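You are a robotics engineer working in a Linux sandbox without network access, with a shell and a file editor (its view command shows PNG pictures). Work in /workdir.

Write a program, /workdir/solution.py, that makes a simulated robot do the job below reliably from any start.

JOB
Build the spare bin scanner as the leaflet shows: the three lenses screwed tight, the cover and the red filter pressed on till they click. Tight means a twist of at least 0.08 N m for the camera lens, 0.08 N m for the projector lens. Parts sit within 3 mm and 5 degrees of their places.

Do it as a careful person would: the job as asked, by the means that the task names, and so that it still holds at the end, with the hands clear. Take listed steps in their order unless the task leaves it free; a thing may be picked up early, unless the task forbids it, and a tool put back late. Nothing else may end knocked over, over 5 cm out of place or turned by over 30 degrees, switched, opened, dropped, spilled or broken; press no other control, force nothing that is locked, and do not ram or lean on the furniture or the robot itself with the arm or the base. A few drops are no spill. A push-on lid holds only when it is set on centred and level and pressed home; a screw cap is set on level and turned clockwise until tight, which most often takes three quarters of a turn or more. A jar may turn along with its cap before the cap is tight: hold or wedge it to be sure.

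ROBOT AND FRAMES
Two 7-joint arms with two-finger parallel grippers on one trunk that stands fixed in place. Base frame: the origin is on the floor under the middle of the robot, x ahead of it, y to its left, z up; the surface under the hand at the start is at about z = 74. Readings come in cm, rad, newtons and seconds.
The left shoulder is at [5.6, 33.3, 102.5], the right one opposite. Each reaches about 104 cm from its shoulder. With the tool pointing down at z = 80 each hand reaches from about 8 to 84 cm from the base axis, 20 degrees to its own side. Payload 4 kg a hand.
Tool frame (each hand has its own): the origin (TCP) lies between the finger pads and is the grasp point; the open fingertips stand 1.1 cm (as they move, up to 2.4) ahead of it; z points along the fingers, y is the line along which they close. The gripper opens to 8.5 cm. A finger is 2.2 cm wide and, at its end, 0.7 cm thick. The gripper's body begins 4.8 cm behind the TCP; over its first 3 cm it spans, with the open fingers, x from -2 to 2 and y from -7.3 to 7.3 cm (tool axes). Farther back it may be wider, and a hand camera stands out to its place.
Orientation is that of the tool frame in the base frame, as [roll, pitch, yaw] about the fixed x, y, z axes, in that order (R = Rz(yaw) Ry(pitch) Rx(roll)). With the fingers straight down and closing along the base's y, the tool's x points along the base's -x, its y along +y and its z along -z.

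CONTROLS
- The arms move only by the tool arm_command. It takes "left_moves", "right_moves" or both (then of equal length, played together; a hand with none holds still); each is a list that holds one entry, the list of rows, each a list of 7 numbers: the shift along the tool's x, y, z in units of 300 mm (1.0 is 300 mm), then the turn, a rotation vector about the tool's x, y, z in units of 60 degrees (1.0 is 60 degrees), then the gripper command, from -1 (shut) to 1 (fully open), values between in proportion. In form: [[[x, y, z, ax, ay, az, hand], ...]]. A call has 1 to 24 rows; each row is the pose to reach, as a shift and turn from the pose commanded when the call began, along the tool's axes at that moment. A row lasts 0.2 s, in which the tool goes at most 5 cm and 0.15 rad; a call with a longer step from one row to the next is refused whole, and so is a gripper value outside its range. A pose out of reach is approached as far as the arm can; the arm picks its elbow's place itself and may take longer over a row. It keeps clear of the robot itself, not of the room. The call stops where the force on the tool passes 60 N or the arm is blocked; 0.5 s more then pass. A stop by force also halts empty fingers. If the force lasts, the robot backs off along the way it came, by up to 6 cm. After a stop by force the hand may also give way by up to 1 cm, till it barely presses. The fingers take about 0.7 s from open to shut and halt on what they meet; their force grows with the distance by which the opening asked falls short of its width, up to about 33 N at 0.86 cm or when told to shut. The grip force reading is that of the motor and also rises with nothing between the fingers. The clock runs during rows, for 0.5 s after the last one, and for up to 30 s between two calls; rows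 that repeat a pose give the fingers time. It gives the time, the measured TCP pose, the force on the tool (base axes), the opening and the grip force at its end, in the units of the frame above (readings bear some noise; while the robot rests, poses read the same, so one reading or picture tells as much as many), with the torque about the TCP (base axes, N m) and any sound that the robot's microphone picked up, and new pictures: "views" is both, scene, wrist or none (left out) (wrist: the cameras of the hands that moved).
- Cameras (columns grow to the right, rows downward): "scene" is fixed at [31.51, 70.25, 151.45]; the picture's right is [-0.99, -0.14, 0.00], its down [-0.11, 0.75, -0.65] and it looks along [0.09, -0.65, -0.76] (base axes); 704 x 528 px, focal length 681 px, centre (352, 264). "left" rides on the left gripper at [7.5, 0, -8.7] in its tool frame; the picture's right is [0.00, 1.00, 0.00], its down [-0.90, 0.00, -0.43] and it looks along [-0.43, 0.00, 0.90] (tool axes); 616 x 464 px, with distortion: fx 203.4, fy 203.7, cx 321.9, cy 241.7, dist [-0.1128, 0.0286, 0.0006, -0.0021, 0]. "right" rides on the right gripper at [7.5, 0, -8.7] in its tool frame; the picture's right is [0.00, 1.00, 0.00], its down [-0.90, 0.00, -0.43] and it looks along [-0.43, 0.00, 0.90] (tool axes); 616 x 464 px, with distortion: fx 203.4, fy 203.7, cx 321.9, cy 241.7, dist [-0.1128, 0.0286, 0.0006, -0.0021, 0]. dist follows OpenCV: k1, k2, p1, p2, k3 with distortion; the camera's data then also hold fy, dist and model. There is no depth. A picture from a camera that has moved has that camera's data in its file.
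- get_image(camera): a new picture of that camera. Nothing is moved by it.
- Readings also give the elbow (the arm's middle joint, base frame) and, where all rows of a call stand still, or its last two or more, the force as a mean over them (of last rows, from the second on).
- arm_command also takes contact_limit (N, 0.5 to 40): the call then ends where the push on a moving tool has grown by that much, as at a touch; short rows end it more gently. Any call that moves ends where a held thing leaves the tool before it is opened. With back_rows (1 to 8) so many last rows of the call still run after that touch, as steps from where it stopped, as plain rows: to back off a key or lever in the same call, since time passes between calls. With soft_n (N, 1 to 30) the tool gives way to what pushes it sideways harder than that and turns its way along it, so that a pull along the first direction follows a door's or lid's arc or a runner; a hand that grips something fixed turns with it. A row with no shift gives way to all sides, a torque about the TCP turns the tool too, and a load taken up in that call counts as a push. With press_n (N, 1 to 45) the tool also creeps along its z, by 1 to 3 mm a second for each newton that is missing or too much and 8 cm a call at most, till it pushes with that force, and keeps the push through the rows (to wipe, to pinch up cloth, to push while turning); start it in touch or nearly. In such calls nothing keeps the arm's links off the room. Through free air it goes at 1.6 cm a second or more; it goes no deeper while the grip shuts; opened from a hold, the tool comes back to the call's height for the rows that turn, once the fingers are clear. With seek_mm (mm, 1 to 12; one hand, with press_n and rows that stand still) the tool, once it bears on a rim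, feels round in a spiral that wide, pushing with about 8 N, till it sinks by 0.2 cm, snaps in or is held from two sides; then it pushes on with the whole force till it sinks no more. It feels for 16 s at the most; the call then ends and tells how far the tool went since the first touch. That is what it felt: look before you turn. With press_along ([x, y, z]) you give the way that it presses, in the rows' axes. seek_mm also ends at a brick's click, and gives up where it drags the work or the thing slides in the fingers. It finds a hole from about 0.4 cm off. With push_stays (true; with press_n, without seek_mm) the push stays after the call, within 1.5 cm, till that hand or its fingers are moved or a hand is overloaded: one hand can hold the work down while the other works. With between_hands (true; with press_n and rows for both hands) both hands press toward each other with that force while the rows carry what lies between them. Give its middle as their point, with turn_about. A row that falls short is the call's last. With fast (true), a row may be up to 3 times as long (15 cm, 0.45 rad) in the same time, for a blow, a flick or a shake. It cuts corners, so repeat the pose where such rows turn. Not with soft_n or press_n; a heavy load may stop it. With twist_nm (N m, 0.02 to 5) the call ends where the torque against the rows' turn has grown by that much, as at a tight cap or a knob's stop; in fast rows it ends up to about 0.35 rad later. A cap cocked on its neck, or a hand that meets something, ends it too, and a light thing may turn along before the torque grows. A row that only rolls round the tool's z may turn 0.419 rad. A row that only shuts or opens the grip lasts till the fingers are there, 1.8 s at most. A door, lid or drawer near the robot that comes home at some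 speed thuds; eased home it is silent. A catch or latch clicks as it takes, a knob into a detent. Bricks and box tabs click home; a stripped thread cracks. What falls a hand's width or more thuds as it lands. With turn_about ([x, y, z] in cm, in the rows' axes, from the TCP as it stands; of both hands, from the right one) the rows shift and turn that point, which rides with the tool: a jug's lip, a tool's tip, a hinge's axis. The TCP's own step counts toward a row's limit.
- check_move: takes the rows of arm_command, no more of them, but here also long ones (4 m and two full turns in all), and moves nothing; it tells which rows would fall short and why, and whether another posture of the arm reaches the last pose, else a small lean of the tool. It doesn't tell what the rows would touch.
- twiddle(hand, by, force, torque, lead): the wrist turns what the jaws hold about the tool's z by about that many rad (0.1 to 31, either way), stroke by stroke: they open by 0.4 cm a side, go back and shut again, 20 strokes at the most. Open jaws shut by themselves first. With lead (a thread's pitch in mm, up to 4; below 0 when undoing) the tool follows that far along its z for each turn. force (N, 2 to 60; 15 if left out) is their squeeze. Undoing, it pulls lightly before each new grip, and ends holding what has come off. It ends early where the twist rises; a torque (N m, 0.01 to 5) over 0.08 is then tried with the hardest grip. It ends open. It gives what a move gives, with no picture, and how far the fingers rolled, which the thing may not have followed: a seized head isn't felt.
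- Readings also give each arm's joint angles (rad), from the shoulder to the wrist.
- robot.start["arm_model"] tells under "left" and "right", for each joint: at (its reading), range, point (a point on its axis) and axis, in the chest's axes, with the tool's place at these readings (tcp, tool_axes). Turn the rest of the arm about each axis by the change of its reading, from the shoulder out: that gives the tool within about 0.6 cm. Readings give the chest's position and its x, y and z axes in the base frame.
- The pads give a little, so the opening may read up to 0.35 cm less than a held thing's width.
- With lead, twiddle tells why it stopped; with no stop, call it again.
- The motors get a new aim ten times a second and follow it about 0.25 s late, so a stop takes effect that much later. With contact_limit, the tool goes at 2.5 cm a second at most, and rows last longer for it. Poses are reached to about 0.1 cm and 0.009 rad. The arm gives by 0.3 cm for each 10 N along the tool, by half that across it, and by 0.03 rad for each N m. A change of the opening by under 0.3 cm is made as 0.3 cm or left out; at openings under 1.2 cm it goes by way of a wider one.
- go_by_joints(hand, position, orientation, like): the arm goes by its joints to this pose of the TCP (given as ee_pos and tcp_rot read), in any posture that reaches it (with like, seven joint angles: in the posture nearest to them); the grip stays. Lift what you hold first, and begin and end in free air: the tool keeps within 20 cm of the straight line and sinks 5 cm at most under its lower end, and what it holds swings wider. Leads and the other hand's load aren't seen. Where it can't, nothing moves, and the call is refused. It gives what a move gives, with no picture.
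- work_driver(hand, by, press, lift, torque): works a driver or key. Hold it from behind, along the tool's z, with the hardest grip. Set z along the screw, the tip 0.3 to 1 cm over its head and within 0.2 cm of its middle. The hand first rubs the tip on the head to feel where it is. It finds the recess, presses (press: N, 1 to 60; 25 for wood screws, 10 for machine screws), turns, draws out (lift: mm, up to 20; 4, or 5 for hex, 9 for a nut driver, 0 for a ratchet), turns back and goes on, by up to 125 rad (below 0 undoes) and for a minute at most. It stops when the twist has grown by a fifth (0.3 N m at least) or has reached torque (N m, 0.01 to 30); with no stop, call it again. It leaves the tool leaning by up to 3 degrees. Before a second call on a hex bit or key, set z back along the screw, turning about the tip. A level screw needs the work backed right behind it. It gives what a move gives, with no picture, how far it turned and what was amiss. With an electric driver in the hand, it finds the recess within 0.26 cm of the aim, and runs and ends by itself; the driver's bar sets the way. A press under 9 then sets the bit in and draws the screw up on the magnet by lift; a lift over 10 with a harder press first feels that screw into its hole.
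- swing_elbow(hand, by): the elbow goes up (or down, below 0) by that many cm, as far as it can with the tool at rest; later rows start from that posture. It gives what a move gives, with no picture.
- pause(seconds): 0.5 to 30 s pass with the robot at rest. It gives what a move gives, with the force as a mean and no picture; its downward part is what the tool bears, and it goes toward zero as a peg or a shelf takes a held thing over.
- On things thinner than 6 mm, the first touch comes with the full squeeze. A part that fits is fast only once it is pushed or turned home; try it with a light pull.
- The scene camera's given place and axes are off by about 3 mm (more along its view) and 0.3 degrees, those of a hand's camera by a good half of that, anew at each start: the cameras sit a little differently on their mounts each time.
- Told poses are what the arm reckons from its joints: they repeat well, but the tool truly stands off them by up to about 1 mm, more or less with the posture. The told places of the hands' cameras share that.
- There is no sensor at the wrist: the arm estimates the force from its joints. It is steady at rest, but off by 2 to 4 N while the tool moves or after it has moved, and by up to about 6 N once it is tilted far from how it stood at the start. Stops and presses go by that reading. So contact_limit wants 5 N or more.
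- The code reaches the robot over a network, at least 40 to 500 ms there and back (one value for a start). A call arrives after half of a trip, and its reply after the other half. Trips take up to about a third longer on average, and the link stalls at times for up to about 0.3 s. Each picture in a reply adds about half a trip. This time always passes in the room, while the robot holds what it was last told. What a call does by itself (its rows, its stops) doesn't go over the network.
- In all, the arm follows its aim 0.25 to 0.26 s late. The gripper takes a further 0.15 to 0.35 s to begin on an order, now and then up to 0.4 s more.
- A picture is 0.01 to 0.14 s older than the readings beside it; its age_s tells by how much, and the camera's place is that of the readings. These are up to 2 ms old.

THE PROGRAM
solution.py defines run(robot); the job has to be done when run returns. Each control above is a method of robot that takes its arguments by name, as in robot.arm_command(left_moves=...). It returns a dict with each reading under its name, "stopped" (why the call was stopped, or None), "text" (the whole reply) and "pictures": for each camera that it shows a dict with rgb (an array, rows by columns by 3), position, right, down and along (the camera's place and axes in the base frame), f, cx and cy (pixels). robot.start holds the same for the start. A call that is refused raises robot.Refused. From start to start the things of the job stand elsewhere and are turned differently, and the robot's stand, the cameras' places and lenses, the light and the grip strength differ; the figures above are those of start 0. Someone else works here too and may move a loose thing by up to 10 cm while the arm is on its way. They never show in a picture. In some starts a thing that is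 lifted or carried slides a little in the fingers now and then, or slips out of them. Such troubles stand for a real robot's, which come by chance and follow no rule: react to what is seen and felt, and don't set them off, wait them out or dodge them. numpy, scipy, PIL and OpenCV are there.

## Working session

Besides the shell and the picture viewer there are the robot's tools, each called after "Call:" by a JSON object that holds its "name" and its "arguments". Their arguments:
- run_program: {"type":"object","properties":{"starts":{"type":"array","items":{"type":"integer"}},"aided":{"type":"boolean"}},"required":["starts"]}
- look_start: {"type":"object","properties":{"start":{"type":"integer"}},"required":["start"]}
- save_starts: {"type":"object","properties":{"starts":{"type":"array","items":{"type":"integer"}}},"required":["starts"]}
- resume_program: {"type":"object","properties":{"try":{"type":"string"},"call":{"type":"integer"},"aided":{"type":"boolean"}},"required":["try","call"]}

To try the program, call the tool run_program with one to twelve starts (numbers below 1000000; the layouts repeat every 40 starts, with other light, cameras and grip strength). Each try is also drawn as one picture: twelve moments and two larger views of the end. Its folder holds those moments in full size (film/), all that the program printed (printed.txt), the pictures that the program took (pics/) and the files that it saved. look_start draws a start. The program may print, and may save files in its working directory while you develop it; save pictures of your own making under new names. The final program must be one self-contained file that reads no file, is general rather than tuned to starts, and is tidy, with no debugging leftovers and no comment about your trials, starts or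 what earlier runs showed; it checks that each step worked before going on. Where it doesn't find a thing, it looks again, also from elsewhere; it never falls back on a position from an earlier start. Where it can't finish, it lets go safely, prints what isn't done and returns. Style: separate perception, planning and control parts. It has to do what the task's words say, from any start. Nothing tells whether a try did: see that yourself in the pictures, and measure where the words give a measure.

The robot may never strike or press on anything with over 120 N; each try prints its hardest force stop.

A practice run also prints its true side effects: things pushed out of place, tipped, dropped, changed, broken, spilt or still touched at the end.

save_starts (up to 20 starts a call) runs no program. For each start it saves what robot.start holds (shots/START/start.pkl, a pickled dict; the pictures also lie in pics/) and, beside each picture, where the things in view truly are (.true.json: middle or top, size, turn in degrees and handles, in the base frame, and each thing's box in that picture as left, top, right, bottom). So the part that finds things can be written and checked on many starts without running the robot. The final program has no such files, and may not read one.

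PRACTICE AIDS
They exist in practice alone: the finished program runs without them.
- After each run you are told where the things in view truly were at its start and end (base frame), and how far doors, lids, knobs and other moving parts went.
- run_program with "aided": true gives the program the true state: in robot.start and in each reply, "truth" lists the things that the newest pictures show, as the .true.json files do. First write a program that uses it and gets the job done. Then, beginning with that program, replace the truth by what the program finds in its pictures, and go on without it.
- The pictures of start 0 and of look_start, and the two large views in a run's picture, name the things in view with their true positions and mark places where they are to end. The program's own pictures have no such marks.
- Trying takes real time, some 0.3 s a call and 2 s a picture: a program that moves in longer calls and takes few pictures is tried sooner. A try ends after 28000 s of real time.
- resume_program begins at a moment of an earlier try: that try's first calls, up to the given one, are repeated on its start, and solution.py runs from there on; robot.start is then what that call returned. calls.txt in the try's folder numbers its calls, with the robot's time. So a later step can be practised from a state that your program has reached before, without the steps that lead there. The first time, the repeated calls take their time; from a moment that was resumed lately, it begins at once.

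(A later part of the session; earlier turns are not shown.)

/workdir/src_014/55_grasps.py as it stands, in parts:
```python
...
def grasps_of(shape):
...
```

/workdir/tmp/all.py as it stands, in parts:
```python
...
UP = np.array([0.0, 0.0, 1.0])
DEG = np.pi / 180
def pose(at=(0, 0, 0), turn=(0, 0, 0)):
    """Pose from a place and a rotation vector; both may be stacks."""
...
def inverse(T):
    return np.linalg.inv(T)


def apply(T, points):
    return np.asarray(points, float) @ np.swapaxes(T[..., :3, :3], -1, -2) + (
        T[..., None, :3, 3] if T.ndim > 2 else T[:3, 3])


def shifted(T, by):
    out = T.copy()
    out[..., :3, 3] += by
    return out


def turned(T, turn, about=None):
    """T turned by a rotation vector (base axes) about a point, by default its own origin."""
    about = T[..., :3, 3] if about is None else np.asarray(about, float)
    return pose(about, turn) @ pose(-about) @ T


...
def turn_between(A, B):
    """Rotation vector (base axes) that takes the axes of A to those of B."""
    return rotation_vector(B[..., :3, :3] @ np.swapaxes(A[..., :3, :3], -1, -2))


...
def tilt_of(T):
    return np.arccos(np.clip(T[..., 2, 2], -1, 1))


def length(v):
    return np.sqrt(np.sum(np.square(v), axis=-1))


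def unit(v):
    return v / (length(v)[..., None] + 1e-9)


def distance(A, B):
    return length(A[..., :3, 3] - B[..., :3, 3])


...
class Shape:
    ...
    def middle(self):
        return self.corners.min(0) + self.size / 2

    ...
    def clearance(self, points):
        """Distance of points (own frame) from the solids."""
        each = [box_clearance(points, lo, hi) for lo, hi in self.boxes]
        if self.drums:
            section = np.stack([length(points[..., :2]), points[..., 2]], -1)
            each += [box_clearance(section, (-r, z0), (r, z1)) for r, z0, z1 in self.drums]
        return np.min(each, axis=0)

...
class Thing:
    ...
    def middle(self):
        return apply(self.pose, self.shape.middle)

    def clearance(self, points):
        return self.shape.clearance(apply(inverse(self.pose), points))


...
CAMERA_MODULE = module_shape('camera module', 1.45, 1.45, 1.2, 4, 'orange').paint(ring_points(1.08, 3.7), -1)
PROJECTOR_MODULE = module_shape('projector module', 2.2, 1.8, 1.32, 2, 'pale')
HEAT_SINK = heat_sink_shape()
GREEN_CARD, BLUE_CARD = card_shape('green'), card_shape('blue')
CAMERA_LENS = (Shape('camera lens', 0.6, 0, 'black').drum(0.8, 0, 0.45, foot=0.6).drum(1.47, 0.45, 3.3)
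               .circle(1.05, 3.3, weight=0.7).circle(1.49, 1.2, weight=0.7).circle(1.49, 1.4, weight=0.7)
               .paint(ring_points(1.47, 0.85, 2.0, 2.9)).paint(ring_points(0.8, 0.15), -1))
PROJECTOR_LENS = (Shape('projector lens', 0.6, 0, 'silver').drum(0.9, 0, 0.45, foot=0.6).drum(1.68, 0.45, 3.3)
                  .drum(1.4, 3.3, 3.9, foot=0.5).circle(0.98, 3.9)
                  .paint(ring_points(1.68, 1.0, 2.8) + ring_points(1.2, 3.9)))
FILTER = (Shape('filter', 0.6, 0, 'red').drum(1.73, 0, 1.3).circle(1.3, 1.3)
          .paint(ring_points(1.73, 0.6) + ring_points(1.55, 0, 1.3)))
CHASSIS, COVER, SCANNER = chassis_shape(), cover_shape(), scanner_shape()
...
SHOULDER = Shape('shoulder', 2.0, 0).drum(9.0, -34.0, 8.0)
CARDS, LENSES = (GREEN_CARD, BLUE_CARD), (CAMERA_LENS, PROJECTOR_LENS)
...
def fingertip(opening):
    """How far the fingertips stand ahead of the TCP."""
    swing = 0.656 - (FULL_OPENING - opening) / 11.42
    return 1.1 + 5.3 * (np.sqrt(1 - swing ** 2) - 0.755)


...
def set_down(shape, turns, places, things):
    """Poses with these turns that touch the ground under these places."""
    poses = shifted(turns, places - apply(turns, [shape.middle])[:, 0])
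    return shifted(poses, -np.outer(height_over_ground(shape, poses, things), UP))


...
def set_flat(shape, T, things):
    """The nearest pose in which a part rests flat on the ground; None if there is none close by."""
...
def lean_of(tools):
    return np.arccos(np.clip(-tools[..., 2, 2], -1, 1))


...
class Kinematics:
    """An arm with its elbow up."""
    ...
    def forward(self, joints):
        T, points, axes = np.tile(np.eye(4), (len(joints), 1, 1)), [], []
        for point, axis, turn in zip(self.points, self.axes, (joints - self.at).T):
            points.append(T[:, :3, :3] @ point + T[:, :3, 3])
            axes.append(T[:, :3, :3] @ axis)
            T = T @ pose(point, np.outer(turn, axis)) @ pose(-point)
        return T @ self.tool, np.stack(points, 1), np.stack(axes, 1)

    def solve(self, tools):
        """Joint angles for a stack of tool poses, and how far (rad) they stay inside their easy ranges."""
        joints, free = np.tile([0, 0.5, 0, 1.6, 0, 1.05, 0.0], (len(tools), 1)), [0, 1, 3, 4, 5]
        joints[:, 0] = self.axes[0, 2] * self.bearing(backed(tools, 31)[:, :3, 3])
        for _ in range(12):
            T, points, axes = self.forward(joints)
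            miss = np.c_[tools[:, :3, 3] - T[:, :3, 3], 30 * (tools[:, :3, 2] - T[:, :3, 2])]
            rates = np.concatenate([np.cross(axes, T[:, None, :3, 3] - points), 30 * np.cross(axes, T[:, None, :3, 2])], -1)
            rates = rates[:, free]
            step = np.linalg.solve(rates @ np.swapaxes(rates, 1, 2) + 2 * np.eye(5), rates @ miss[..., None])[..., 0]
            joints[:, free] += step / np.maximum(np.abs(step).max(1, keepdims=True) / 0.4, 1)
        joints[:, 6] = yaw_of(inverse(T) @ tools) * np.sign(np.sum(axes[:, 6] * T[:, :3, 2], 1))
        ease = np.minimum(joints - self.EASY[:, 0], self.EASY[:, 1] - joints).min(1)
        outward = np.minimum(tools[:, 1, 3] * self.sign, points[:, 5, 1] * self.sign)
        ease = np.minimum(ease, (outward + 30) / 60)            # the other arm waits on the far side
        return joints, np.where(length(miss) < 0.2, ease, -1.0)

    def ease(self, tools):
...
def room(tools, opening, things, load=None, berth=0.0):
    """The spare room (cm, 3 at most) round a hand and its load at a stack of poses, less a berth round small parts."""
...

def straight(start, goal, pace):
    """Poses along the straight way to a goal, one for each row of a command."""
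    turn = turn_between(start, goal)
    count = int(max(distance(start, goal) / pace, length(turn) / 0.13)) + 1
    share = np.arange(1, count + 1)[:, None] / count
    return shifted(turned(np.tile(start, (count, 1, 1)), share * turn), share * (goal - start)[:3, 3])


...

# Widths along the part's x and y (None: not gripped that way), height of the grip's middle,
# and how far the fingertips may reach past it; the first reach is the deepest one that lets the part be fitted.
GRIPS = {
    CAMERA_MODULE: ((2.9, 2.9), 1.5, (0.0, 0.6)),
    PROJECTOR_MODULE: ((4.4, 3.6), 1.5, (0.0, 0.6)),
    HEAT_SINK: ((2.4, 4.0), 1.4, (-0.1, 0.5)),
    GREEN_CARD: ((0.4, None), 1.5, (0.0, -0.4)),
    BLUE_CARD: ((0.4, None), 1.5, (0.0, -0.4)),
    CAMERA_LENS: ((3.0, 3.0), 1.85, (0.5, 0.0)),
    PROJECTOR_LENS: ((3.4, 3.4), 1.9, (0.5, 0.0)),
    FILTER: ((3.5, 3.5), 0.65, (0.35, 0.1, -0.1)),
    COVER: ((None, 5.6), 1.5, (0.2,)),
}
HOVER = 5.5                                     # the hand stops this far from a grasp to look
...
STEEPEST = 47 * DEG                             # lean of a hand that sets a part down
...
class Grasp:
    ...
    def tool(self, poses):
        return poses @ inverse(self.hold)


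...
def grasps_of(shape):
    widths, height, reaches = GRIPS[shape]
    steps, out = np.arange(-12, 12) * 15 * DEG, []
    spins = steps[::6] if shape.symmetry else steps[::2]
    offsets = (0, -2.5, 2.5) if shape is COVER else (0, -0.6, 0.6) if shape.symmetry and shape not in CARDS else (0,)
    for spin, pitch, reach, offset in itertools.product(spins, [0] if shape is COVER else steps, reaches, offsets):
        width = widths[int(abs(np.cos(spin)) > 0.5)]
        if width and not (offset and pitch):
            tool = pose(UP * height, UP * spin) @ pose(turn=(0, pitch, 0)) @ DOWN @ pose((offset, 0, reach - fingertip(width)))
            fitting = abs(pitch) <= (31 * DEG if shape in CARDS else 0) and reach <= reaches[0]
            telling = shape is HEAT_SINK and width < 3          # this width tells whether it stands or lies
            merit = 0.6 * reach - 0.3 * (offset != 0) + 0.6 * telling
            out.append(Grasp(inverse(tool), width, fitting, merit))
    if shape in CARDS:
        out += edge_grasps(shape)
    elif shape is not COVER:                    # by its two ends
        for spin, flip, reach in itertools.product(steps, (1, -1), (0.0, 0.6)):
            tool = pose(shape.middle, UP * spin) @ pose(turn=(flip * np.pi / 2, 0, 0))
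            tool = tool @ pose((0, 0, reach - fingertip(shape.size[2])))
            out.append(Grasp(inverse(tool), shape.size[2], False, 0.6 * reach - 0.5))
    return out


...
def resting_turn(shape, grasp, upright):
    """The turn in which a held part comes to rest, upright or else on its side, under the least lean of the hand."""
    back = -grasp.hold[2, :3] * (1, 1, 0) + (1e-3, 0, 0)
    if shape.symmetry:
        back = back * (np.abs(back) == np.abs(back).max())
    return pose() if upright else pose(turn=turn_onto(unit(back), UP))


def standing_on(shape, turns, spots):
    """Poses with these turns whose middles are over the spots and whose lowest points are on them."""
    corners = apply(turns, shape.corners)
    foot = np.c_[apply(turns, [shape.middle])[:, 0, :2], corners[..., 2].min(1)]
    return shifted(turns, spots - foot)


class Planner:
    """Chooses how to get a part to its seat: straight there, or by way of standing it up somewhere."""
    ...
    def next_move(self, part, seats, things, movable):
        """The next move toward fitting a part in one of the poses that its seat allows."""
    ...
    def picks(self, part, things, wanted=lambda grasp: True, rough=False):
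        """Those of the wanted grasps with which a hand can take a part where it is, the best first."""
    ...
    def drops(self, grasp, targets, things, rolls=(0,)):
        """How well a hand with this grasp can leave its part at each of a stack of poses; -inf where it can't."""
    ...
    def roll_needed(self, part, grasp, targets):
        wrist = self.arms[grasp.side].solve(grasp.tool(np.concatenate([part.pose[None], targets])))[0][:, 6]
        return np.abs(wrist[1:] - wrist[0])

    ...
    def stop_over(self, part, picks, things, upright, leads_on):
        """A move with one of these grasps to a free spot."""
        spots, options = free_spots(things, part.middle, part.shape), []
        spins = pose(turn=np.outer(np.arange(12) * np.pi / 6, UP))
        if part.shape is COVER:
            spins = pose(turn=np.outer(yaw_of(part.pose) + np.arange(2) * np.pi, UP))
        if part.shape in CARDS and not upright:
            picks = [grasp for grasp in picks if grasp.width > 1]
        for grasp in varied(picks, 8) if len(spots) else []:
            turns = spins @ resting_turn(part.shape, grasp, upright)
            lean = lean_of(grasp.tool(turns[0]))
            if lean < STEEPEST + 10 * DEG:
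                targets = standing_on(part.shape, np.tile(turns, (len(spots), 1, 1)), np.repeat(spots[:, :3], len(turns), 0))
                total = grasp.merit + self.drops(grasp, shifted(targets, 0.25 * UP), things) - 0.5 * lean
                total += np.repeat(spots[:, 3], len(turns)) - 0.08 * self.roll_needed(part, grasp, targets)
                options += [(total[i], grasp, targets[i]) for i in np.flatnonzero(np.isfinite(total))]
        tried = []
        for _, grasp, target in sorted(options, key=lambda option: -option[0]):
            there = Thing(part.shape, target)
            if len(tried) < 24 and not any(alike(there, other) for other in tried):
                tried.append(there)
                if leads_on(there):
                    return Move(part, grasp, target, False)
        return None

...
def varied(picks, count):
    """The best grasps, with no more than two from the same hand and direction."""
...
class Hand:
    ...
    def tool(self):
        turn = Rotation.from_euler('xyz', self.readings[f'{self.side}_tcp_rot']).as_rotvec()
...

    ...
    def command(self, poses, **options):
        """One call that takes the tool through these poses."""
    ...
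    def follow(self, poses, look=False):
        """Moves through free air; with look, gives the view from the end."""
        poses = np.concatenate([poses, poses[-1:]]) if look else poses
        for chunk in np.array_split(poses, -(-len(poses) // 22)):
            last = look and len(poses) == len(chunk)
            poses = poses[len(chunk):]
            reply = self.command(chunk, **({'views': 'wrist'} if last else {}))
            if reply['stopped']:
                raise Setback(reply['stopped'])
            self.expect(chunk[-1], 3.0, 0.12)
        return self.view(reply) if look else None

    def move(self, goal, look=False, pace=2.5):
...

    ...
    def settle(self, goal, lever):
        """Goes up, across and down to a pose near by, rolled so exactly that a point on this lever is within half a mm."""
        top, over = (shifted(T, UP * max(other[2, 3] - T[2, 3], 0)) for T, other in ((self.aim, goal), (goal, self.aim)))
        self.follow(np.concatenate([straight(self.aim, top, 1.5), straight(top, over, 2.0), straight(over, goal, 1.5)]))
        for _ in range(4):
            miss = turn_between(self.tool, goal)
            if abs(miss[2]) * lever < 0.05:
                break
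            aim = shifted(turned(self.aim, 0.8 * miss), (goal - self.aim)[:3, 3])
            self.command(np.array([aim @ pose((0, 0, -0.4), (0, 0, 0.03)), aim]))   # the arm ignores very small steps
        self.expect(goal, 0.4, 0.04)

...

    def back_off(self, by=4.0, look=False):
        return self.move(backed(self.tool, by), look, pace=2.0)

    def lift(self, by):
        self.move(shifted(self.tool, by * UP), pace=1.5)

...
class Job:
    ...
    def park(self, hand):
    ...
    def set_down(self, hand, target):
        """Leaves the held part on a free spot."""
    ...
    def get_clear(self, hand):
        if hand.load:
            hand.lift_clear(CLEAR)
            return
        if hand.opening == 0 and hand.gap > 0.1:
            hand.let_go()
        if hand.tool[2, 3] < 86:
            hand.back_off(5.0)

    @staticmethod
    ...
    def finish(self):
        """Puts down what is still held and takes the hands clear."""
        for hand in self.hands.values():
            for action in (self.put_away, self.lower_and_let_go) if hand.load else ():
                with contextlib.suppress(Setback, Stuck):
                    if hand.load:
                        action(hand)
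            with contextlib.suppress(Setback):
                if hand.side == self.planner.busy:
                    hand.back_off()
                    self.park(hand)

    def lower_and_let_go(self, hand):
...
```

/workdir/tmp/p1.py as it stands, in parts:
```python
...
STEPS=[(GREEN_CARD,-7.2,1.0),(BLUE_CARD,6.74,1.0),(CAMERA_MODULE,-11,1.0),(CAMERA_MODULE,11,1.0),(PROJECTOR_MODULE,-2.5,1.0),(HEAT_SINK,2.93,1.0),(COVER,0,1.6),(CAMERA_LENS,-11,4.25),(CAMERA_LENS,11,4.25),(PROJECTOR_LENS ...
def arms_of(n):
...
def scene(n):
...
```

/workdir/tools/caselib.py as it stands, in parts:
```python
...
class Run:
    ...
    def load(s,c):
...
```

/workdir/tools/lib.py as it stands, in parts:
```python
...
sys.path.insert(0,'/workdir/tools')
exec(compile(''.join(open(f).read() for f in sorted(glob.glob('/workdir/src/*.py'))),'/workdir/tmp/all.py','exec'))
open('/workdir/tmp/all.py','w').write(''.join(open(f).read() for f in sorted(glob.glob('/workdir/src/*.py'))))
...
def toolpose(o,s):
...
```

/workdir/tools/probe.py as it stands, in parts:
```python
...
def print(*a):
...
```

```bash
cd /workdir; cat > tmp/e2.py <<'E'
exec(open('/workdir/tools/lib.py').read())
import glob
rows=[]
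for f in sorted(glob.glob('runs/01[1-4]_*/log.pkl')):
    L=pickle.load(open(f,'rb')); st=L[0][2]
    chest=pose(st['chest position']); chest[:3,:3]=np.transpose(st['chest axes'])
    arms={s:Kinematics(st['arm_model'][s],chest) for s in ('left','right')}
    for i,c in enumerate(L[1:],1):
        o=c[2]
        if c[0]!='arm_command': continue
        s='left' if 'left_moves' in c[1] else 'right'
        q=np.array(o[s+'_joint angles']); T,pts,_=arms[s].forward(q[None])
        body="robot's body" in o['text']
        rows.append((f[5:17],i,s,body,toolpose(o,s)[:3,3],pts[0,3],pts[0,5],pts[0,6],q,chest[:3,3]))
seen=set()
for r in rows:
    if r[3] and (r[0],tuple(r[4].round(0))) not in seen: seen.add((r[0],tuple(r[4].round(0)))); print('BODY',*r)
print()
def key(r):
    seg=r[5]+np.linspace(0,1,9)[:,None]*(r[6]-r[5]); seg=np.vstack([seg,r[6]+np.linspace(0,1,9)[:,None]*(r[4]-r[6])])
    return length(seg[:,:2]).min()
for r in sorted([r for r in rows if not r[3]],key=key)[:14]: print('%.1f'%key(r),*r[:8])
print([ '%.1f'%key(r) for r in rows if r[3]])
print(arms['left'].points)
E
python3 tmp/e2.py
```

```text
BODY 013_start23/ 121 left True [37.2  -9.09 85.38] [  2.921   4.95  133.693] [ 17.775  -8.434 109.421] [28.292 -8.799 96.402] [ 1.703  0.726  0.613  1.916  0.628  0.424 -1.585] [ -0.01  -0.01 102.47]
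BODY 014_start57/ 239 left True [16.82 -8.41 85.88] [  8.446   7.778 136.095] [ -1.768  -7.48  110.576] [ 8.324 -8.008 97.23 ] [ 1.497  0.651 -0.375  1.946  1.042  1.068  0.143] [  0.    -0.02 102.49]

4.9 013_start23/ 115 left False [ 34.2  -17.86  84.57] [  4.895   0.234 128.854] [  9.669 -17.547 103.361] [ 22.93  -17.673  93.145]
5.0 013_start23/ 111 left False [ 42.52 -17.97  82.25] [  4.324  -2.541 124.946] [ 17.991 -17.708 101.029] [ 31.274 -17.81   90.841]
5.1 014_start45/ 127 right False [22.13 14.96 78.6 ] [  3.846  -3.991 132.869] [ 10.952  13.012 107.392] [16.966 14.047 91.794]
5.1 013_start23/ 114 left False [ 38.14 -17.88  81.52] [  4.814  -1.812 126.086] [ 13.593 -17.634 100.367] [ 26.85  -17.783  90.147]
5.2 014_start45/ 126 right False [20.16 14.52 83.55] [  3.067  -7.284 135.643] [  9.445  13.078 112.549] [15.221 13.907 96.848]
5.2 014_start45/ 128 right False [22.16 14.92 78.62] [  3.933  -3.985 132.87 ] [ 11.03   13.056 107.416] [17.017 14.077 91.806]
5.2 014_start68/ 102 right False [47.94 10.99 81.88] [  4.552   2.536 125.002] [ 26.188  11.097 103.855] [37.975 11.039 91.954]
5.9 013_start23/ 113 left False [ 42.46 -17.99  78.18] [  3.95   -4.326 121.803] [ 17.952 -17.769  97.062] [ 31.217 -17.903  86.853]
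5.9 013_start23/ 112 left False [ 42.46 -17.99  78.18] [  3.95   -4.346 121.765] [ 18.009 -17.754  97.038] [ 31.293 -17.867  86.853]
6.0 014_start45/ 129 right False [22.15 14.95 81.69] [  4.219  -5.944 134.644] [ 11.037  13.058 110.538] [17.047 14.108 94.939]
6.5 013_start23/ 122 left False [34.09 -9.   89.31] [  1.541   8.547 136.429] [ 14.625  -8.355 113.363] [ 25.142  -8.719 100.344]
7.2 014_start57/ 238 left False [18.84 -8.8  87.  ] [ 11.171  11.445 138.266] [  4.778  -8.164 114.539] [12.396 -8.503 99.636]
7.8 011_start1/l 196 left False [ 32.91 -17.12  82.26] [  7.717   1.004 129.75 ] [ 11.057 -16.951 104.159] [ 22.871 -17.007  92.3  ]
8.3 014_start68/ 105 right False [51.61 11.14 81.2 ] [  7.651   3.139 124.005] [ 29.697  10.963 102.998] [41.572 11.024 91.184]
['5.7', '2.7', '2.7', '2.7', '2.7', '2.7', '2.7', '2.7', '2.7', '2.7', '2.7', '2.7', '2.7', '2.7', '2.7', '2.7', '2.7', '2.7', '2.7', '2.7', '2.7', '2.7', '2.7', '2.7']
[[  5.99  32.99  89.63]
 [  6.03  33.53 102.47]
 [ 11.71  33.76 122.74]
 [ 17.02  32.81 143.08]
 [ 34.26  21.38 140.44]
 [ 43.18  15.84 139.06]
 [ 43.16  15.83 122.31]]
```

```bash
cd /workdir; cat > tmp/fix1.py <<'E'
import re
def sub(f,a,b,n=1):
    p='/workdir/src/'+f+'.py'; s=open(p).read()
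    assert s.count(a)>=1,(f,a)
    assert n==0 or s.count(a)==n,(f,a,s.count(a))
    open(p,'w').write(s.replace(a,b))
E
cat > tmp/f1.py <<'E'
exec(open('/workdir/tmp/fix1.py').read())
sub('50_reach','''def straight(start, goal, pace):
    """Poses along the straight way to a goal, one for each row of a command."""
    turn = turn_between(start, goal)
    count = int(max(distance(start, goal) / pace, length(turn) / 0.13)) + 1
    share = np.arange(1, count + 1)[:, None] / count
    return shifted(turned(np.tile(start, (count, 1, 1)), share * turn), share * (goal - start)[:3, 3])
''','''def straight(start, goal, pace, turning=0.13):
    """Poses along the straight way to a goal, one for each row of a command."""
    turn = turn_between(start, goal)
    count = int(max(distance(start, goal) / pace, length(turn) / turning)) + 1
    share = np.arange(1, count + 1)[:, None] / count
    return shifted(turned(np.tile(start, (count, 1, 1)), share * turn), share * (goal - start)[:3, 3])


def in_rows(start, poses):
    """The way through these poses with no step longer than a row allows."""
    return np.concatenate([straight(a, b, 4.9, 0.146) for a, b in zip([start, *poses], poses)])
''')
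sub('50_reach','''        ease = np.minimum(ease, (outward + 30) / 60)            # the other arm waits on the far side
''','''        ease = np.minimum(ease, (outward + 30) / 60)            # the other arm waits on the far side
        ease = np.minimum(ease, (length(points[:, 5:, :2]).min(1) - 14) / 30)       # the trunk
''')
sub('60_control','''        poses = np.concatenate([poses, poses[-1:]]) if look else poses
        for chunk in np.array_split(poses, -(-len(poses) // 22)):
            last = look and len(poses) == len(chunk)
            poses = poses[len(chunk):]
            reply = self.command(chunk, **({'views': 'wrist'} if last else {}))
            if reply['stopped']:
''','''        poses = in_rows(self.aim, np.concatenate([poses, poses[-1:]]) if look else poses)
        for chunk in np.array_split(poses, -(-len(poses) // 21)):
            options = {'views': 'wrist'} if look and len(poses) == len(chunk) else {}
            poses = poses[len(chunk):]
            reply = self.command(in_rows(self.aim, chunk), **options)
            if 'left the tool' in str(reply['stopped']):        # it was only touched, so the move goes on
                reached = np.argmin(distance(chunk, self.aim) + 10 * length(turn_between(chunk, self.aim)))
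                reply = self.command(in_rows(self.aim, chunk[reached:]), **options)
            if reply['stopped']:
''')
sub('60_control','''            if abs(miss[2]) * lever < 0.05:
                break
''','''            if abs(miss[2]) * lever < 0.05 and distance(self.tool, goal) < 0.3:
                break
''')
sub('60_control','''    def lift(self, by):
''','''    def retreat(self):
        """Gets away from where the hand is: backward, else upward, else away from the trunk."""
        for way in (-self.tool[:3, 2], UP, unit(self.tool[:3, 3] * (1, 1, 0))):
            with contextlib.suppress(Setback):
                self.move(shifted(self.tool, 5.0 * way), pace=2.0)
                return

    def lift(self, by):
''')
sub('70_job','''        if hand.tool[2, 3] < 86:
            hand.back_off(5.0)
''','''        if hand.tool[2, 3] < 86:
            hand.retreat()
''')
sub('70_job','''                    hand.back_off()
                    self.park(hand)
''','''                    hand.retreat()
                    self.park(hand)
''')
sub('60_control','def back_off(self, by=4.0, look=False):','def back_off(self, by, look=False):')
# filter grasps
sub('55_grasps','''    offsets = (0, -2.5, 2.5) if shape is COVER else (0, -0.6, 0.6) if shape.symmetry and shape not in CARDS else (0,)
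    for spin, pitch, reach, offset in itertools.product(spins, [0] if shape is COVER else steps, reaches, offsets):
        width = widths[int(abs(np.cos(spin)) > 0.5)]
        if width and not (offset and pitch):
''','''    for spin, pitch, reach, offset in itertools.product(spins, [0] if shape is COVER else steps, reaches, {0, -aside, aside}):
        width = widths[int(abs(np.cos(spin)) > 0.5)]
        slanting = abs(np.sin(2 * pitch)) > 0.8                 # the flat filter is then held by the fingers' corners
        if width and (not offset or (slanting if shape is FILTER else not pitch)):
''')
sub('55_grasps','widths, height, reaches = GRIPS[shape]','widths, height, reaches, aside = GRIPS[shape]')
sub('55_grasps','''# Widths along the part's x and y (None: not gripped that way), height of the grip's middle,
# and how far the fingertips may reach past it; the first reach is the deepest one that lets the part be fitted.
GRIPS = {
    CAMERA_MODULE: ((2.9, 2.9), 1.5, (0.0, 0.6)),
    PROJECTOR_MODULE: ((4.4, 3.6), 1.5, (0.0, 0.6)),
    HEAT_SINK: ((2.4, 4.0), 1.4, (-0.1, 0.5)),
    GREEN_CARD: ((0.4, None), 1.5, (0.0, -0.4)),
    BLUE_CARD: ((0.4, None), 1.5, (0.0, -0.4)),
    CAMERA_LENS: ((3.0, 3.0), 1.85, (0.5, 0.0)),
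    PROJECTOR_LENS: ((3.4, 3.4), 1.9, (0.5, 0.0)),
    FILTER: ((3.5, 3.5), 0.65, (0.35, 0.1, -0.1)),
    COVER: ((None, 5.6), 1.5, (0.2,)),
}''','''# Widths along the part's x and y (None: not gripped that way), height of the grip's middle, how far the fingertips
# may reach past it (the first reach is the deepest one that lets the part be fitted) and how far aside they may be.
GRIPS = {
    CAMERA_MODULE: ((2.9, 2.9), 1.5, (0.0, 0.6), 0.6),
    PROJECTOR_MODULE: ((4.4, 3.6), 1.5, (0.0, 0.6), 0.6),
    HEAT_SINK: ((2.4, 4.0), 1.4, (-0.1, 0.5), 0.6),
    GREEN_CARD: ((0.4, None), 1.5, (0.0, -0.4), 0),
    BLUE_CARD: ((0.4, None), 1.5, (0.0, -0.4), 0),
    CAMERA_LENS: ((3.0, 3.0), 1.85, (0.5, 0.0), 0),
    PROJECTOR_LENS: ((3.4, 3.4), 1.9, (0.5, 0.0), 0),
    FILTER: ((3.5, 3.5), 0.65, (0.35, 0.1, -0.1), 0.8),
    COVER: ((None, 5.6), 1.5, (0.2,), 2.5),
}''')
E
python3 tmp/f1.py; cat tmp/p1.py; cat tmp/d3.py; cat tmp/d6.py
```

```text
exec(open('tools/lib.py').read())
SH={s.name:s for s in (BOARD,CHASSIS,COVER,BASKET,LEAFLET,GREEN_CARD,BLUE_CARD,CAMERA_MODULE,PROJECTOR_MODULE,HEAT_SINK,CAMERA_LENS,PROJECTOR_LENS,FILTER)}
STEPS=[(GREEN_CARD,-7.2,1.0),(BLUE_CARD,6.74,1.0),(CAMERA_MODULE,-11,1.0),(CAMERA_MODULE,11,1.0),(PROJECTOR_MODULE,-2.5,1.0),(HEAT_SINK,2.93,1.0),(COVER,0,1.6),(CAMERA_LENS,-11,4.25),(CAMERA_LENS,11,4.25),(PROJECTOR_LENS,-2.5,4.25),(FILTER,-2.5,7.55)]
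def arms_of(n):
    S=pickle.load(open('shots/%d/start.pkl'%n,'rb'))
    chest=pose(S['chest position']); chest[:3,:3]=np.transpose(S['chest axes'])
    return {s:Kinematics(S['arm_model'][s],chest) for s in('left','right')},S
def scene(n):
    things=[]
    for name,T,boxes in pickle.load(open('tmp/scene_%d.pkl'%n,'rb')):
        sh=SH.get(name) or Shape(name,2.0).solid(*boxes[0])
        if sh in GRIPS and tilt_of(T)<9*DEG and sh is not COVER:
            T=turned(T,turn_onto(T[:3,2],UP)); T=shifted(T,-UP*height_over_ground(sh,T[None],things)[0]*(sh not in(GREEN_CARD,BLUE_CARD)))
        things.append(Thing(sh,T))
    return things
def simulate(n,things=None,verbose=True):
    arms,S=arms_of(n); things=things or scene(n); things=things+[Thing(SHOULDER,pose(a.shoulder)) for a in arms.values()]; C=things[1]; loose=[t for t in things if t.shape in GRIPS]; busy=None; t00=time.process_time(); line=[]
    for sh,x,z in STEPS:
        k=sh.symmetry or 12
        seats=C.pose@pose((x,0,z),np.outer(np.arange(k)*2*np.pi/k,UP))
        part=min([t for t in loose if t.shape is sh],key=lambda t:length(t.middle-seats[0,:3,3]))
        for k in range(4):
            t0=time.process_time(); rest=[t for t in things if t is not part]
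            P=Planner(arms); P.busy=busy; m=P.next_move(part,seats,rest,[t for t in loose if t is not part and t.shape not in CARDS]); who=m and m.part
            if m is None: print(n,sh.name,'NO PLAN',part.middle,tilt_of(part.pose)/DEG); line.append('X'); part.pose=seats[0]; break
            g=m.grasp; tp=m.part.pose@inverse(g.hold); tt=m.target@inverse(g.hold); busy=g.side
            if verbose and (not m.final or k or lean_of(tp)>0.1 or verbose>1): print(n,who.shape.name,who.middle.round(0),'tilt %.0f'%(tilt_of(who.pose)/DEG),g.side,'final' if m.final else 'via %s tilt %.0f'%(m.target[:3,3].round(0),tilt_of(m.target)/DEG),'lean %.0f->%.0f'%(lean_of(tp)/DEG,lean_of(tt)/DEG),'w %.1f/%.1f'%(g.width,g.opening),'q7',arms[g.side].solve(np.array([tp,tt]))[0][:,6].round(1),'merit %.2f'%g.merit,'%.1fs'%(time.process_time()-t0))
            who.pose=m.target
            if m.final: line.append(str(k+1)); break
        loose.remove(part)
    print(n,' '.join(line),'total %.1f'%(time.process_time()-t00))
if __name__=='__main__':
    for a in sys.argv[1:]: simulate(int(a))
exec(open('tmp/p1.py').read().split("if __name__")[0])
# random drops: how often is there no plan?
import collections
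names=sys.argv[1].split(','); N=int(sys.argv[2])
rng=np.random.default_rng(5); fails=[]
for name in names:
  sh=SH[name.replace('_',' ')]; res=collections.Counter(); t0=time.process_time()
  k0=[i for i,s in enumerate(STEPS) if s[0] is sh][0]
  for trial in range(N):
    n=[0,1,10,11,12,14,23,26,28][trial%9]
    arms,S=arms_of(n); things=scene(n)+[Thing(SHOULDER,pose(a.shoulder)) for a in arms.values()]; C=things[1]
    loose=[t for t in things if t.shape in GRIPS]
    for s,x,z in STEPS[:k0]:
        p=[t for t in loose if t.shape is s][0]; loose.remove(p); p.pose=C.pose@pose((x,0,z))
        if s is COVER:
            things=[t for t in things if t in loose or t.shape not in GRIPS]; C.shape=SCANNER
    s,x,z=STEPS[k0]; k=sh.symmetry or 12
    seats=C.pose@pose((x,0,z),np.outer(np.arange(k)*2*np.pi/k,UP))
    part=[t for t in loose if t.shape is sh][0]; rest=[t for t in things if t is not part]
    for _ in range(500):
        u=rng.uniform(0,1); at=part.middle*(1-u)+seats[0,:3,3]*u+rng.normal(0,2.5,3)
        tilt=90 if sh in CARDS else rng.choice([0,90,90])
        T=pose(turn=UP*rng.uniform(0,7))@pose(turn=(0,tilt*DEG,0))@pose(turn=UP*np.pi/2*rng.integers(4)*(sh not in CARDS))
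        T=set_down(sh,T[None],at[None],rest)[0]
        if set_flat(sh,T,rest) is not None and abs(set_flat(sh,T,rest)[2,3]-T[2,3])<0.05 and all(t.clearance(apply(T,sh.skin)).min()>-0.02 for t in rest): break
    part.pose=T
    P=Planner(arms); m=P.next_move(part,seats,rest,[t for t in loose if t is not part and t.shape not in CARDS])
    kind='none' if m is None else 'clear' if m.part is not part else 'final' if m.final else 'via'
    res[kind]+=1
    if m is None:
        near=sorted([(round(float(t.clearance(apply(T,sh.skin)).min()),1),t.shape.name) for t in rest if t.shape is not BOARD])[:2]
        print('  none',n,name,part.middle.round(1),'tilt %.0f'%(tilt_of(T)/DEG),near)
  print(name,dict(res),'%.1fs each'%((time.process_time()-t0)/N),flush=True)
exec(open('tmp/c1.py').read().split("if __name__")[0])
cases=[]
for run in ['014_start69','014_start58','014_start42','014_start68']:
    V=calibrated('runs/'+run)
    for v in V:
        for t in v.o.get('truth',[]):
            if t['name']=='lens filter' and length(np.array(t['centre'])-v.eye)<26 and v.sees([t['centre']])[0] and v.i>21:
                cases.append((run,v,t))
ims=[];seen={}
for run,v,t in cases:
    k=(run,round(t['tilt']/20),t['centre'][2]>80)
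    seen[k]=seen.get(k,0)+1
    if seen[k]>3: continue
    im=draw(v,[(Shape('x',1).solid((0,0,0),(0.1,0.1,0.1)).line((0,0,0),(0,0,0.1)),pose(t['centre']))],sc=4,half=26)
    cv2.putText(im,'%s %d t%d'%(run[-2:],v.i,t['tilt']),(2,14),0,0.5,(255,255,255)); ims.append(im)
print(len(ims)); sheet(ims[:42],7)
```

```bash
cd /workdir; cat > tmp/d7.py <<'E'
exec(open('tmp/p1.py').read().split("if __name__")[0])
rng=np.random.default_rng(1); sh=FILTER
for n in [0,1,10,11,12,14]:
    arms,S=arms_of(n); things=scene(n)+[Thing(SHOULDER,pose(a.shoulder)) for a in arms.values()]; C=things[1]; C.shape=SCANNER
    things=[t for t in things if t.shape not in GRIPS]
    for s,x,z in STEPS[7:10]: things.append(Thing(s,C.pose@pose((x,0,z))))
    seats=C.pose@pose((-2.5,0,7.55),np.outer(np.arange(12)*2*np.pi/12,UP))
    for _ in range(100):
        T=set_down(sh,pose(turn=[(np.pi,0,0)]),np.array([[rng.uniform(28,60),rng.uniform(-25,25),75]]),things)[0]
        if set_flat(sh,T,things) is not None and all(t.clearance(apply(T,sh.skin)).min()>-0.02 for t in things) and T[2,3]<77: break
    part=Thing(sh,T)
    for k in range(5):
        t0=time.process_time(); P=Planner(arms); m=P.next_move(part,seats,things,[])
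        if m is None: print(n,'NONE',part.middle); break
        g=m.grasp; tp=m.part.pose@inverse(g.hold); tt=m.target@inverse(g.hold)
        print(n,part.middle.round(1),'tilt %.0f'%(tilt_of(part.pose)/DEG),g.side,'final' if m.final else 'via %s tilt %.0f'%(m.target[:3,3].round(0),tilt_of(m.target)/DEG),'lean %.0f->%.0f'%(lean_of(tp)/DEG,lean_of(tt)/DEG),'w %.1f/%.1f'%(g.width,g.opening),'mid in tool',(apply(g.hold,sh.middle)-[0,0,fingertip(g.width)]).round(2),'%.1fs'%(time.process_time()-t0))
        part.pose=m.target
        if m.final: break
E
python3 tmp/d7.py & python3 tmp/d6.py; wait
```

```text
0 NONE [44.378 22.523 75.649]
1 NONE [32.613 22.432 75.648]
10 NONE [37.979 -3.834 75.649]
11 NONE [ 45.587 -23.622  75.649]
12 NONE [52.112  1.907 75.649]
14 NONE [38.551 14.421 75.649]
42
```

```bash
cd /workdir; cat > tmp/d8.py <<'E'
exec(open('tmp/p1.py').read().split("if __name__")[0])
sh=FILTER; n=0
arms,S=arms_of(n); things=scene(n)+[Thing(SHOULDER,pose(a.shoulder)) for a in arms.values()]; C=things[1]; C.shape=SCANNER
things=[t for t in things if t.shape not in GRIPS]
T=set_down(sh,pose(turn=[(np.pi,0,0)]),np.array([[44.4,22.5,75]]),things)[0]
part=Thing(sh,T); P=Planner(arms)
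pk=P.picks(part,things)
import collections
print(collections.Counter((round(lean_of(g.tool(T))/DEG),round(lean_of(inverse(g.hold))/DEG)) for g in pk))
print([(round(lean_of(g.tool(T))/DEG),round(g.merit,2)) for g in varied(pk,8)])
E
python3 tmp/d8.py
```

```text
Counter({(0, 180): 60, (15, 165): 58, (30, 150): 45})
[(0, np.float64(1.71)), (0, np.float64(1.71)), (0, np.float64(1.71)), (0, np.float64(1.71)), (0, np.float64(1.71)), (0, np.float64(1.71)), (0, np.float64(1.71)), (0, np.float64(1.71)), (0, np.float64(1.71)), (0, np.float64(1.71)), (0, np.float64(1.71)), (0, np.float64(1.71)), (0, np.float64(1.71)), (0, np.float64(1.71)), (0, np.float64(1.71)), (0, np.float64(1.71))]
```

View /workdir/tmp/a.png

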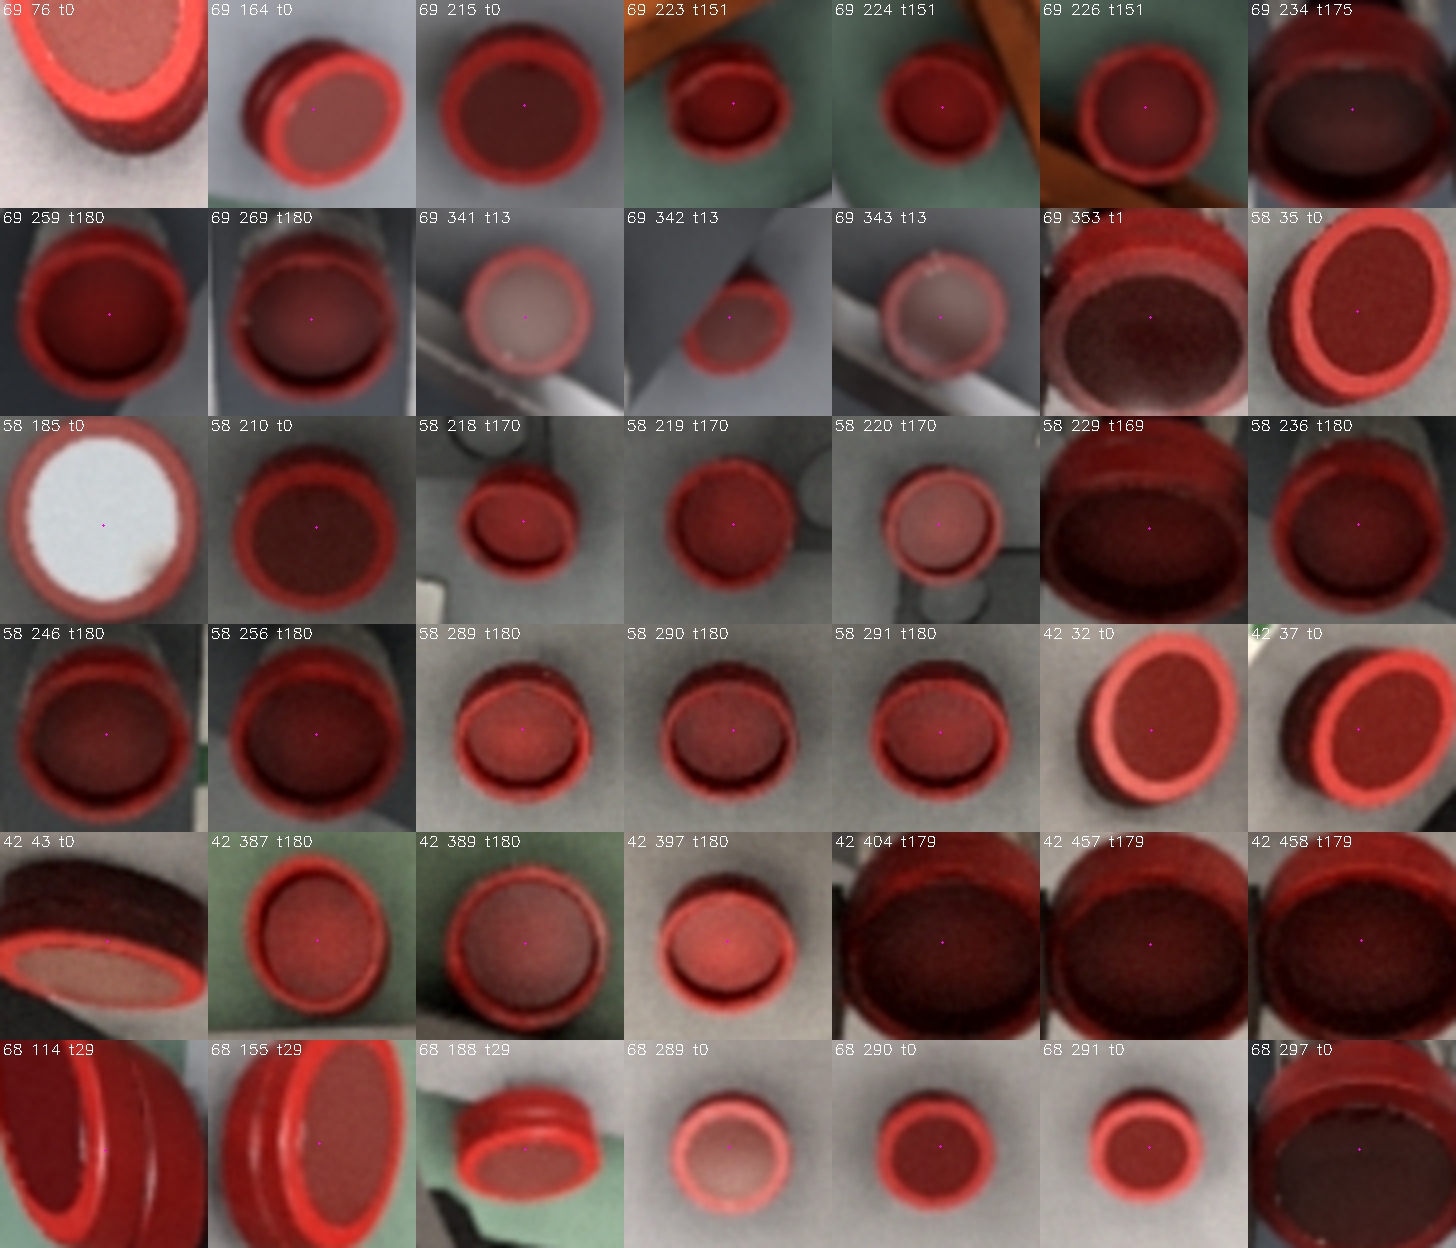

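```bash
cd /workdir; cat >> tmp/d8.py <<'E'
G=grasps_of(sh); tools=np.array([g.tool(T) for g in G]); print(len(G))
for ln in (30,45,60):
    k=np.flatnonzero(np.abs(lean_of(tools)/DEG-ln)<1)
    r=room(tools[k],3.5,things); print(ln,len(k),np.unique(r.round(2)), (arms['left'].ease(tools[k])>0).sum())
E
python3 tmp/d8.py; grep -n "aside" src/55_grasps.py
```

```text
Counter({(0, 180): 60, (15, 165): 58, (30, 150): 45})
[(0, np.float64(1.71)), (0, np.float64(1.71)), (0, np.float64(1.71)), (0, np.float64(1.71)), (0, np.float64(1.71)), (0, np.float64(1.71)), (0, np.float64(1.71)), (0, np.float64(1.71)), (0, np.float64(1.71)), (0, np.float64(1.71)), (0, np.float64(1.71)), (0, np.float64(1.71)), (0, np.float64(1.71)), (0, np.float64(1.71)), (0, np.float64(1.71)), (0, np.float64(1.71))]
1824
30 216 [-2.06 -1.84 -1.67 -1.66 -1.44 -1.27 -1.26 -1.04 -1.03 -0.87 -0.65 -0.56 -0.52 -0.5  -0.49 -0.35 -0.34 -0.31 -0.3  -0.29 -0.16 -0.1  -0.09 -0.08  0.06  0.09
  0.1   0.31  0.49] 78
45 216 [-2.98 -2.94 -2.93 -2.81 -2.79 -2.69 -2.61 -2.52 -2.38 -2.37 -2.26 -2.1  -1.89 -1.77 -1.74 -1.7  -1.63 -1.62 -1.59 -1.56 -1.45 -1.42 -1.4  -1.28 -1.27 -1.17
 -1.13 -1.1  -1.09 -1.04 -1.   -0.99 -0.91 -0.89 -0.85 -0.82 -0.8  -0.76 -0.74 -0.72 -0.71 -0.68 -0.67 -0.64 -0.62 -0.61 -0.6  -0.57 -0.56 -0.55 -0.48 -0.43
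 -0.42 -0.3  -0.29 -0.18 -0.16 -0.    0.09  0.14  0.27  0.41] 72
60 216 [-5.45 -5.35 -5.33 -4.89 -4.76 -4.66 -4.19 -4.08 -4.07 -3.97 -3.95 -3.85 -3.56 -3.46 -3.41 -3.38 -3.32 -3.31 -3.26 -3.19 -3.16 -3.13 -3.04 -3.   -2.96 -2.92
 -2.91 -2.9  -2.88 -2.86 -2.83 -2.82 -2.79 -2.76 -2.75 -2.69 -2.68 -2.67 -2.65 -2.64 -2.63 -2.62 -2.6  -2.58 -2.57 -2.54 -2.51 -2.49 -2.48 -2.47 -2.44 -2.38
 -2.37 -2.36 -2.33 -2.24 -2.23 -2.14 -2.12 -2.1  -1.98 -1.91 -1.79 -1.69 -1.63 -1.56 -1.44 -1.34 -1.22 -1.09 -0.99 -0.97 -0.87 -0.86 -0.77 -0.74 -0.68 -0.66
 -0.64 -0.61 -0.6  -0.58 -0.57 -0.49 -0.45 -0.35  0.11  0.24  0.34] 54
6:# may reach past it (the first reach is the deepest one that lets the part be fitted) and how far aside they may be.
50:    widths, height, reaches, aside = GRIPS[shape]
53:    for spin, pitch, reach, offset in itertools.product(spins, [0] if shape is COVER else steps, reaches, {0, -aside, aside}):
257:    def set_aside(self, part, picks, things, leads_on=lambda there: True):
264:        return self.set_aside(part, self.picks(part, things) or self.picks(part, things, rough=True), things)
275:                move = self.set_aside(other, self.picks(other, rest + [part]), rest + [part],
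```

```bash
cd /workdir; cat > tmp/f2.py <<'E'
exec(open('/workdir/tmp/fix1.py').read())
sub('55_grasps','''        for grasp in varied(picks, 8) if len(spots) else []:
            turns = spins @ resting_turn(part.shape, grasp, upright)
            lean = lean_of(grasp.tool(turns[0]))
            if lean < STEEPEST + 10 * DEG:
                targets = standing_on(part.shape, np.tile(turns, (len(spots), 1, 1)), np.repeat(spots[:, :3], len(turns), 0))
                total = grasp.merit + self.drops(grasp, shifted(targets, 0.25 * UP), things) - 0.5 * lean
                total += np.repeat(spots[:, 3], len(turns)) - 0.08 * self.roll_needed(part, grasp, targets)
                options += [(total[i], grasp, targets[i]) for i in np.flatnonzero(np.isfinite(total))]
''','''        picks = [grasp for grasp in picks if lean_of(grasp.tool(resting_turn(part.shape, grasp, upright))) < STEEPEST + 10 * DEG]
        for grasp in varied(picks, 8) if len(spots) else []:
            turns = spins @ resting_turn(part.shape, grasp, upright)
            targets = standing_on(part.shape, np.tile(turns, (len(spots), 1, 1)), np.repeat(spots[:, :3], len(turns), 0))
            total = grasp.merit + self.drops(grasp, shifted(targets, 0.25 * UP), things) - 0.5 * lean_of(grasp.tool(turns[0]))
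            total += np.repeat(spots[:, 3], len(turns)) - 0.08 * self.roll_needed(part, grasp, targets)
            options += [(total[i], grasp, targets[i]) for i in np.flatnonzero(np.isfinite(total))]
''')
E
python3 tmp/f2.py; python3 tmp/d7.py
```

```text
0 NONE [44.378 22.523 75.649]
1 [32.6 22.4 75.6] tilt 180 right via [39.  6. 77.] tilt 90 lean 60->30 w 3.5/5.5 mid in tool [-0.8   0.   -0.35] 3.3s
1 [38.8  6.9 76.7] tilt 90 left via [39.  6. 77.] tilt 90 lean 0->0 w 3.5/5.5 mid in tool [ 0.    0.   -0.35] 3.8s
1 [38.8  6.9 76.7] tilt 90 left via [39.  6. 77.] tilt 90 lean 0->0 w 3.5/5.5 mid in tool [ 0.    0.   -0.35] 2.3s
1 [38.8  6.9 76.7] tilt 90 left via [39.  6. 77.] tilt 90 lean 0->0 w 3.5/5.5 mid in tool [ 0.    0.   -0.35] 2.3s
1 [38.8  6.9 76.7] tilt 90 left via [39.  6. 77.] tilt 90 lean 0->0 w 3.5/5.5 mid in tool [ 0.    0.   -0.35] 2.0s
10 [38.  -3.8 75.6] tilt 180 left via [38.  7. 77.] tilt 90 lean 45->45 w 3.5/5.5 mid in tool [-0.8 -0.   0.1] 1.7s
10 [38.1  6.1 76.7] tilt 90 left via [38.  7. 77.] tilt 90 lean 0->0 w 3.5/5.5 mid in tool [ 0.    0.   -0.35] 2.3s
10 [38.1  6.1 76.7] tilt 90 left via [38.  7. 77.] tilt 90 lean 0->0 w 3.5/5.5 mid in tool [ 0.    0.   -0.35] 2.2s
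10 [38.1  6.1 76.7] tilt 90 left via [38.  7. 77.] tilt 90 lean 0->0 w 3.5/5.5 mid in tool [ 0.    0.   -0.35] 2.5s
10 [38.1  6.1 76.7] tilt 90 left via [38.  7. 77.] tilt 90 lean 0->0 w 3.5/5.5 mid in tool [ 0.    0.   -0.35] 2.2s
11 [ 45.6 -23.6  75.6] tilt 180 right via [ 56. -24.  77.] tilt 90 lean 45->45 w 3.5/5.5 mid in tool [0.8 0.  0.1] 1.0s
11 [ 55.7 -23.   76.7] tilt 90 right via [ 56. -24.  77.] tilt 90 lean 0->0 w 3.5/5.5 mid in tool [ 0.    0.   -0.35] 2.4s
11 [ 55.7 -23.   76.7] tilt 90 right via [ 56. -24.  77.] tilt 90 lean 0->0 w 3.5/5.5 mid in tool [ 0.    0.   -0.35] 4.0s
11 [ 55.7 -23.   76.7] tilt 90 right via [ 56. -24.  77.] tilt 90 lean 0->0 w 3.5/5.5 mid in tool [ 0.    0.   -0.35] 2.3s
11 [ 55.7 -23.   76.7] tilt 90 right via [ 56. -24.  77.] tilt 90 lean 0->0 w 3.5/5.5 mid in tool [ 0.    0.   -0.35] 2.6s
12 [52.1  1.9 75.6] tilt 180 right via [ 33. -17.  77.] tilt 90 lean 45->45 w 3.5/5.5 mid in tool [-0.8 -0.   0.1] 1.6s
12 [ 32.9 -18.1  76.7] tilt 90 right via [ 34. -18.  77.] tilt 90 lean 15->15 w 3.5/5.5 mid in tool [ 0.    0.   -0.35] 2.4s
12 [ 32.9 -18.1  76.7] tilt 90 right via [ 34. -18.  77.] tilt 90 lean 15->15 w 3.5/5.5 mid in tool [ 0.    0.   -0.35] 2.3s
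12 [ 32.9 -18.1  76.7] tilt 90 right via [ 34. -18.  77.] tilt 90 lean 15->15 w 3.5/5.5 mid in tool [ 0.    0.   -0.35] 2.3s
12 [ 32.9 -18.1  76.7] tilt 90 right via [ 34. -18.  77.] tilt 90 lean 15->15 w 3.5/5.5 mid in tool [ 0.    0.   -0.35] 2.7s
14 [38.6 14.4 75.6] tilt 180 left via [ 35. -15.  77.] tilt 90 lean 45->45 w 3.5/5.5 mid in tool [ 0.8 -0.   0.1] 3.8s
14 [ 35.7 -15.   76.7] tilt 90 right via [ 37. -13.  77.] tilt 90 lean 0->0 w 3.5/5.5 mid in tool [ 0.    0.   -0.35] 5.0s
14 [ 37.7 -13.   76.7] tilt 90 right via [ 37. -13.  77.] tilt 90 lean 0->0 w 3.5/5.5 mid in tool [ 0.    0.   -0.35] 3.7s
14 [ 37.7 -13.   76.7] tilt 90 right via [ 37. -13.  77.] tilt 90 lean 0->0 w 3.5/5.5 mid in tool [ 0.    0.   -0.35] 2.2s
14 [ 37.7 -13.   76.7] tilt 90 right via [ 37. -13.  77.] tilt 90 lean 0->0 w 3.5/5.5 mid in tool [ 0.    0.   -0.35] 3.9s
```

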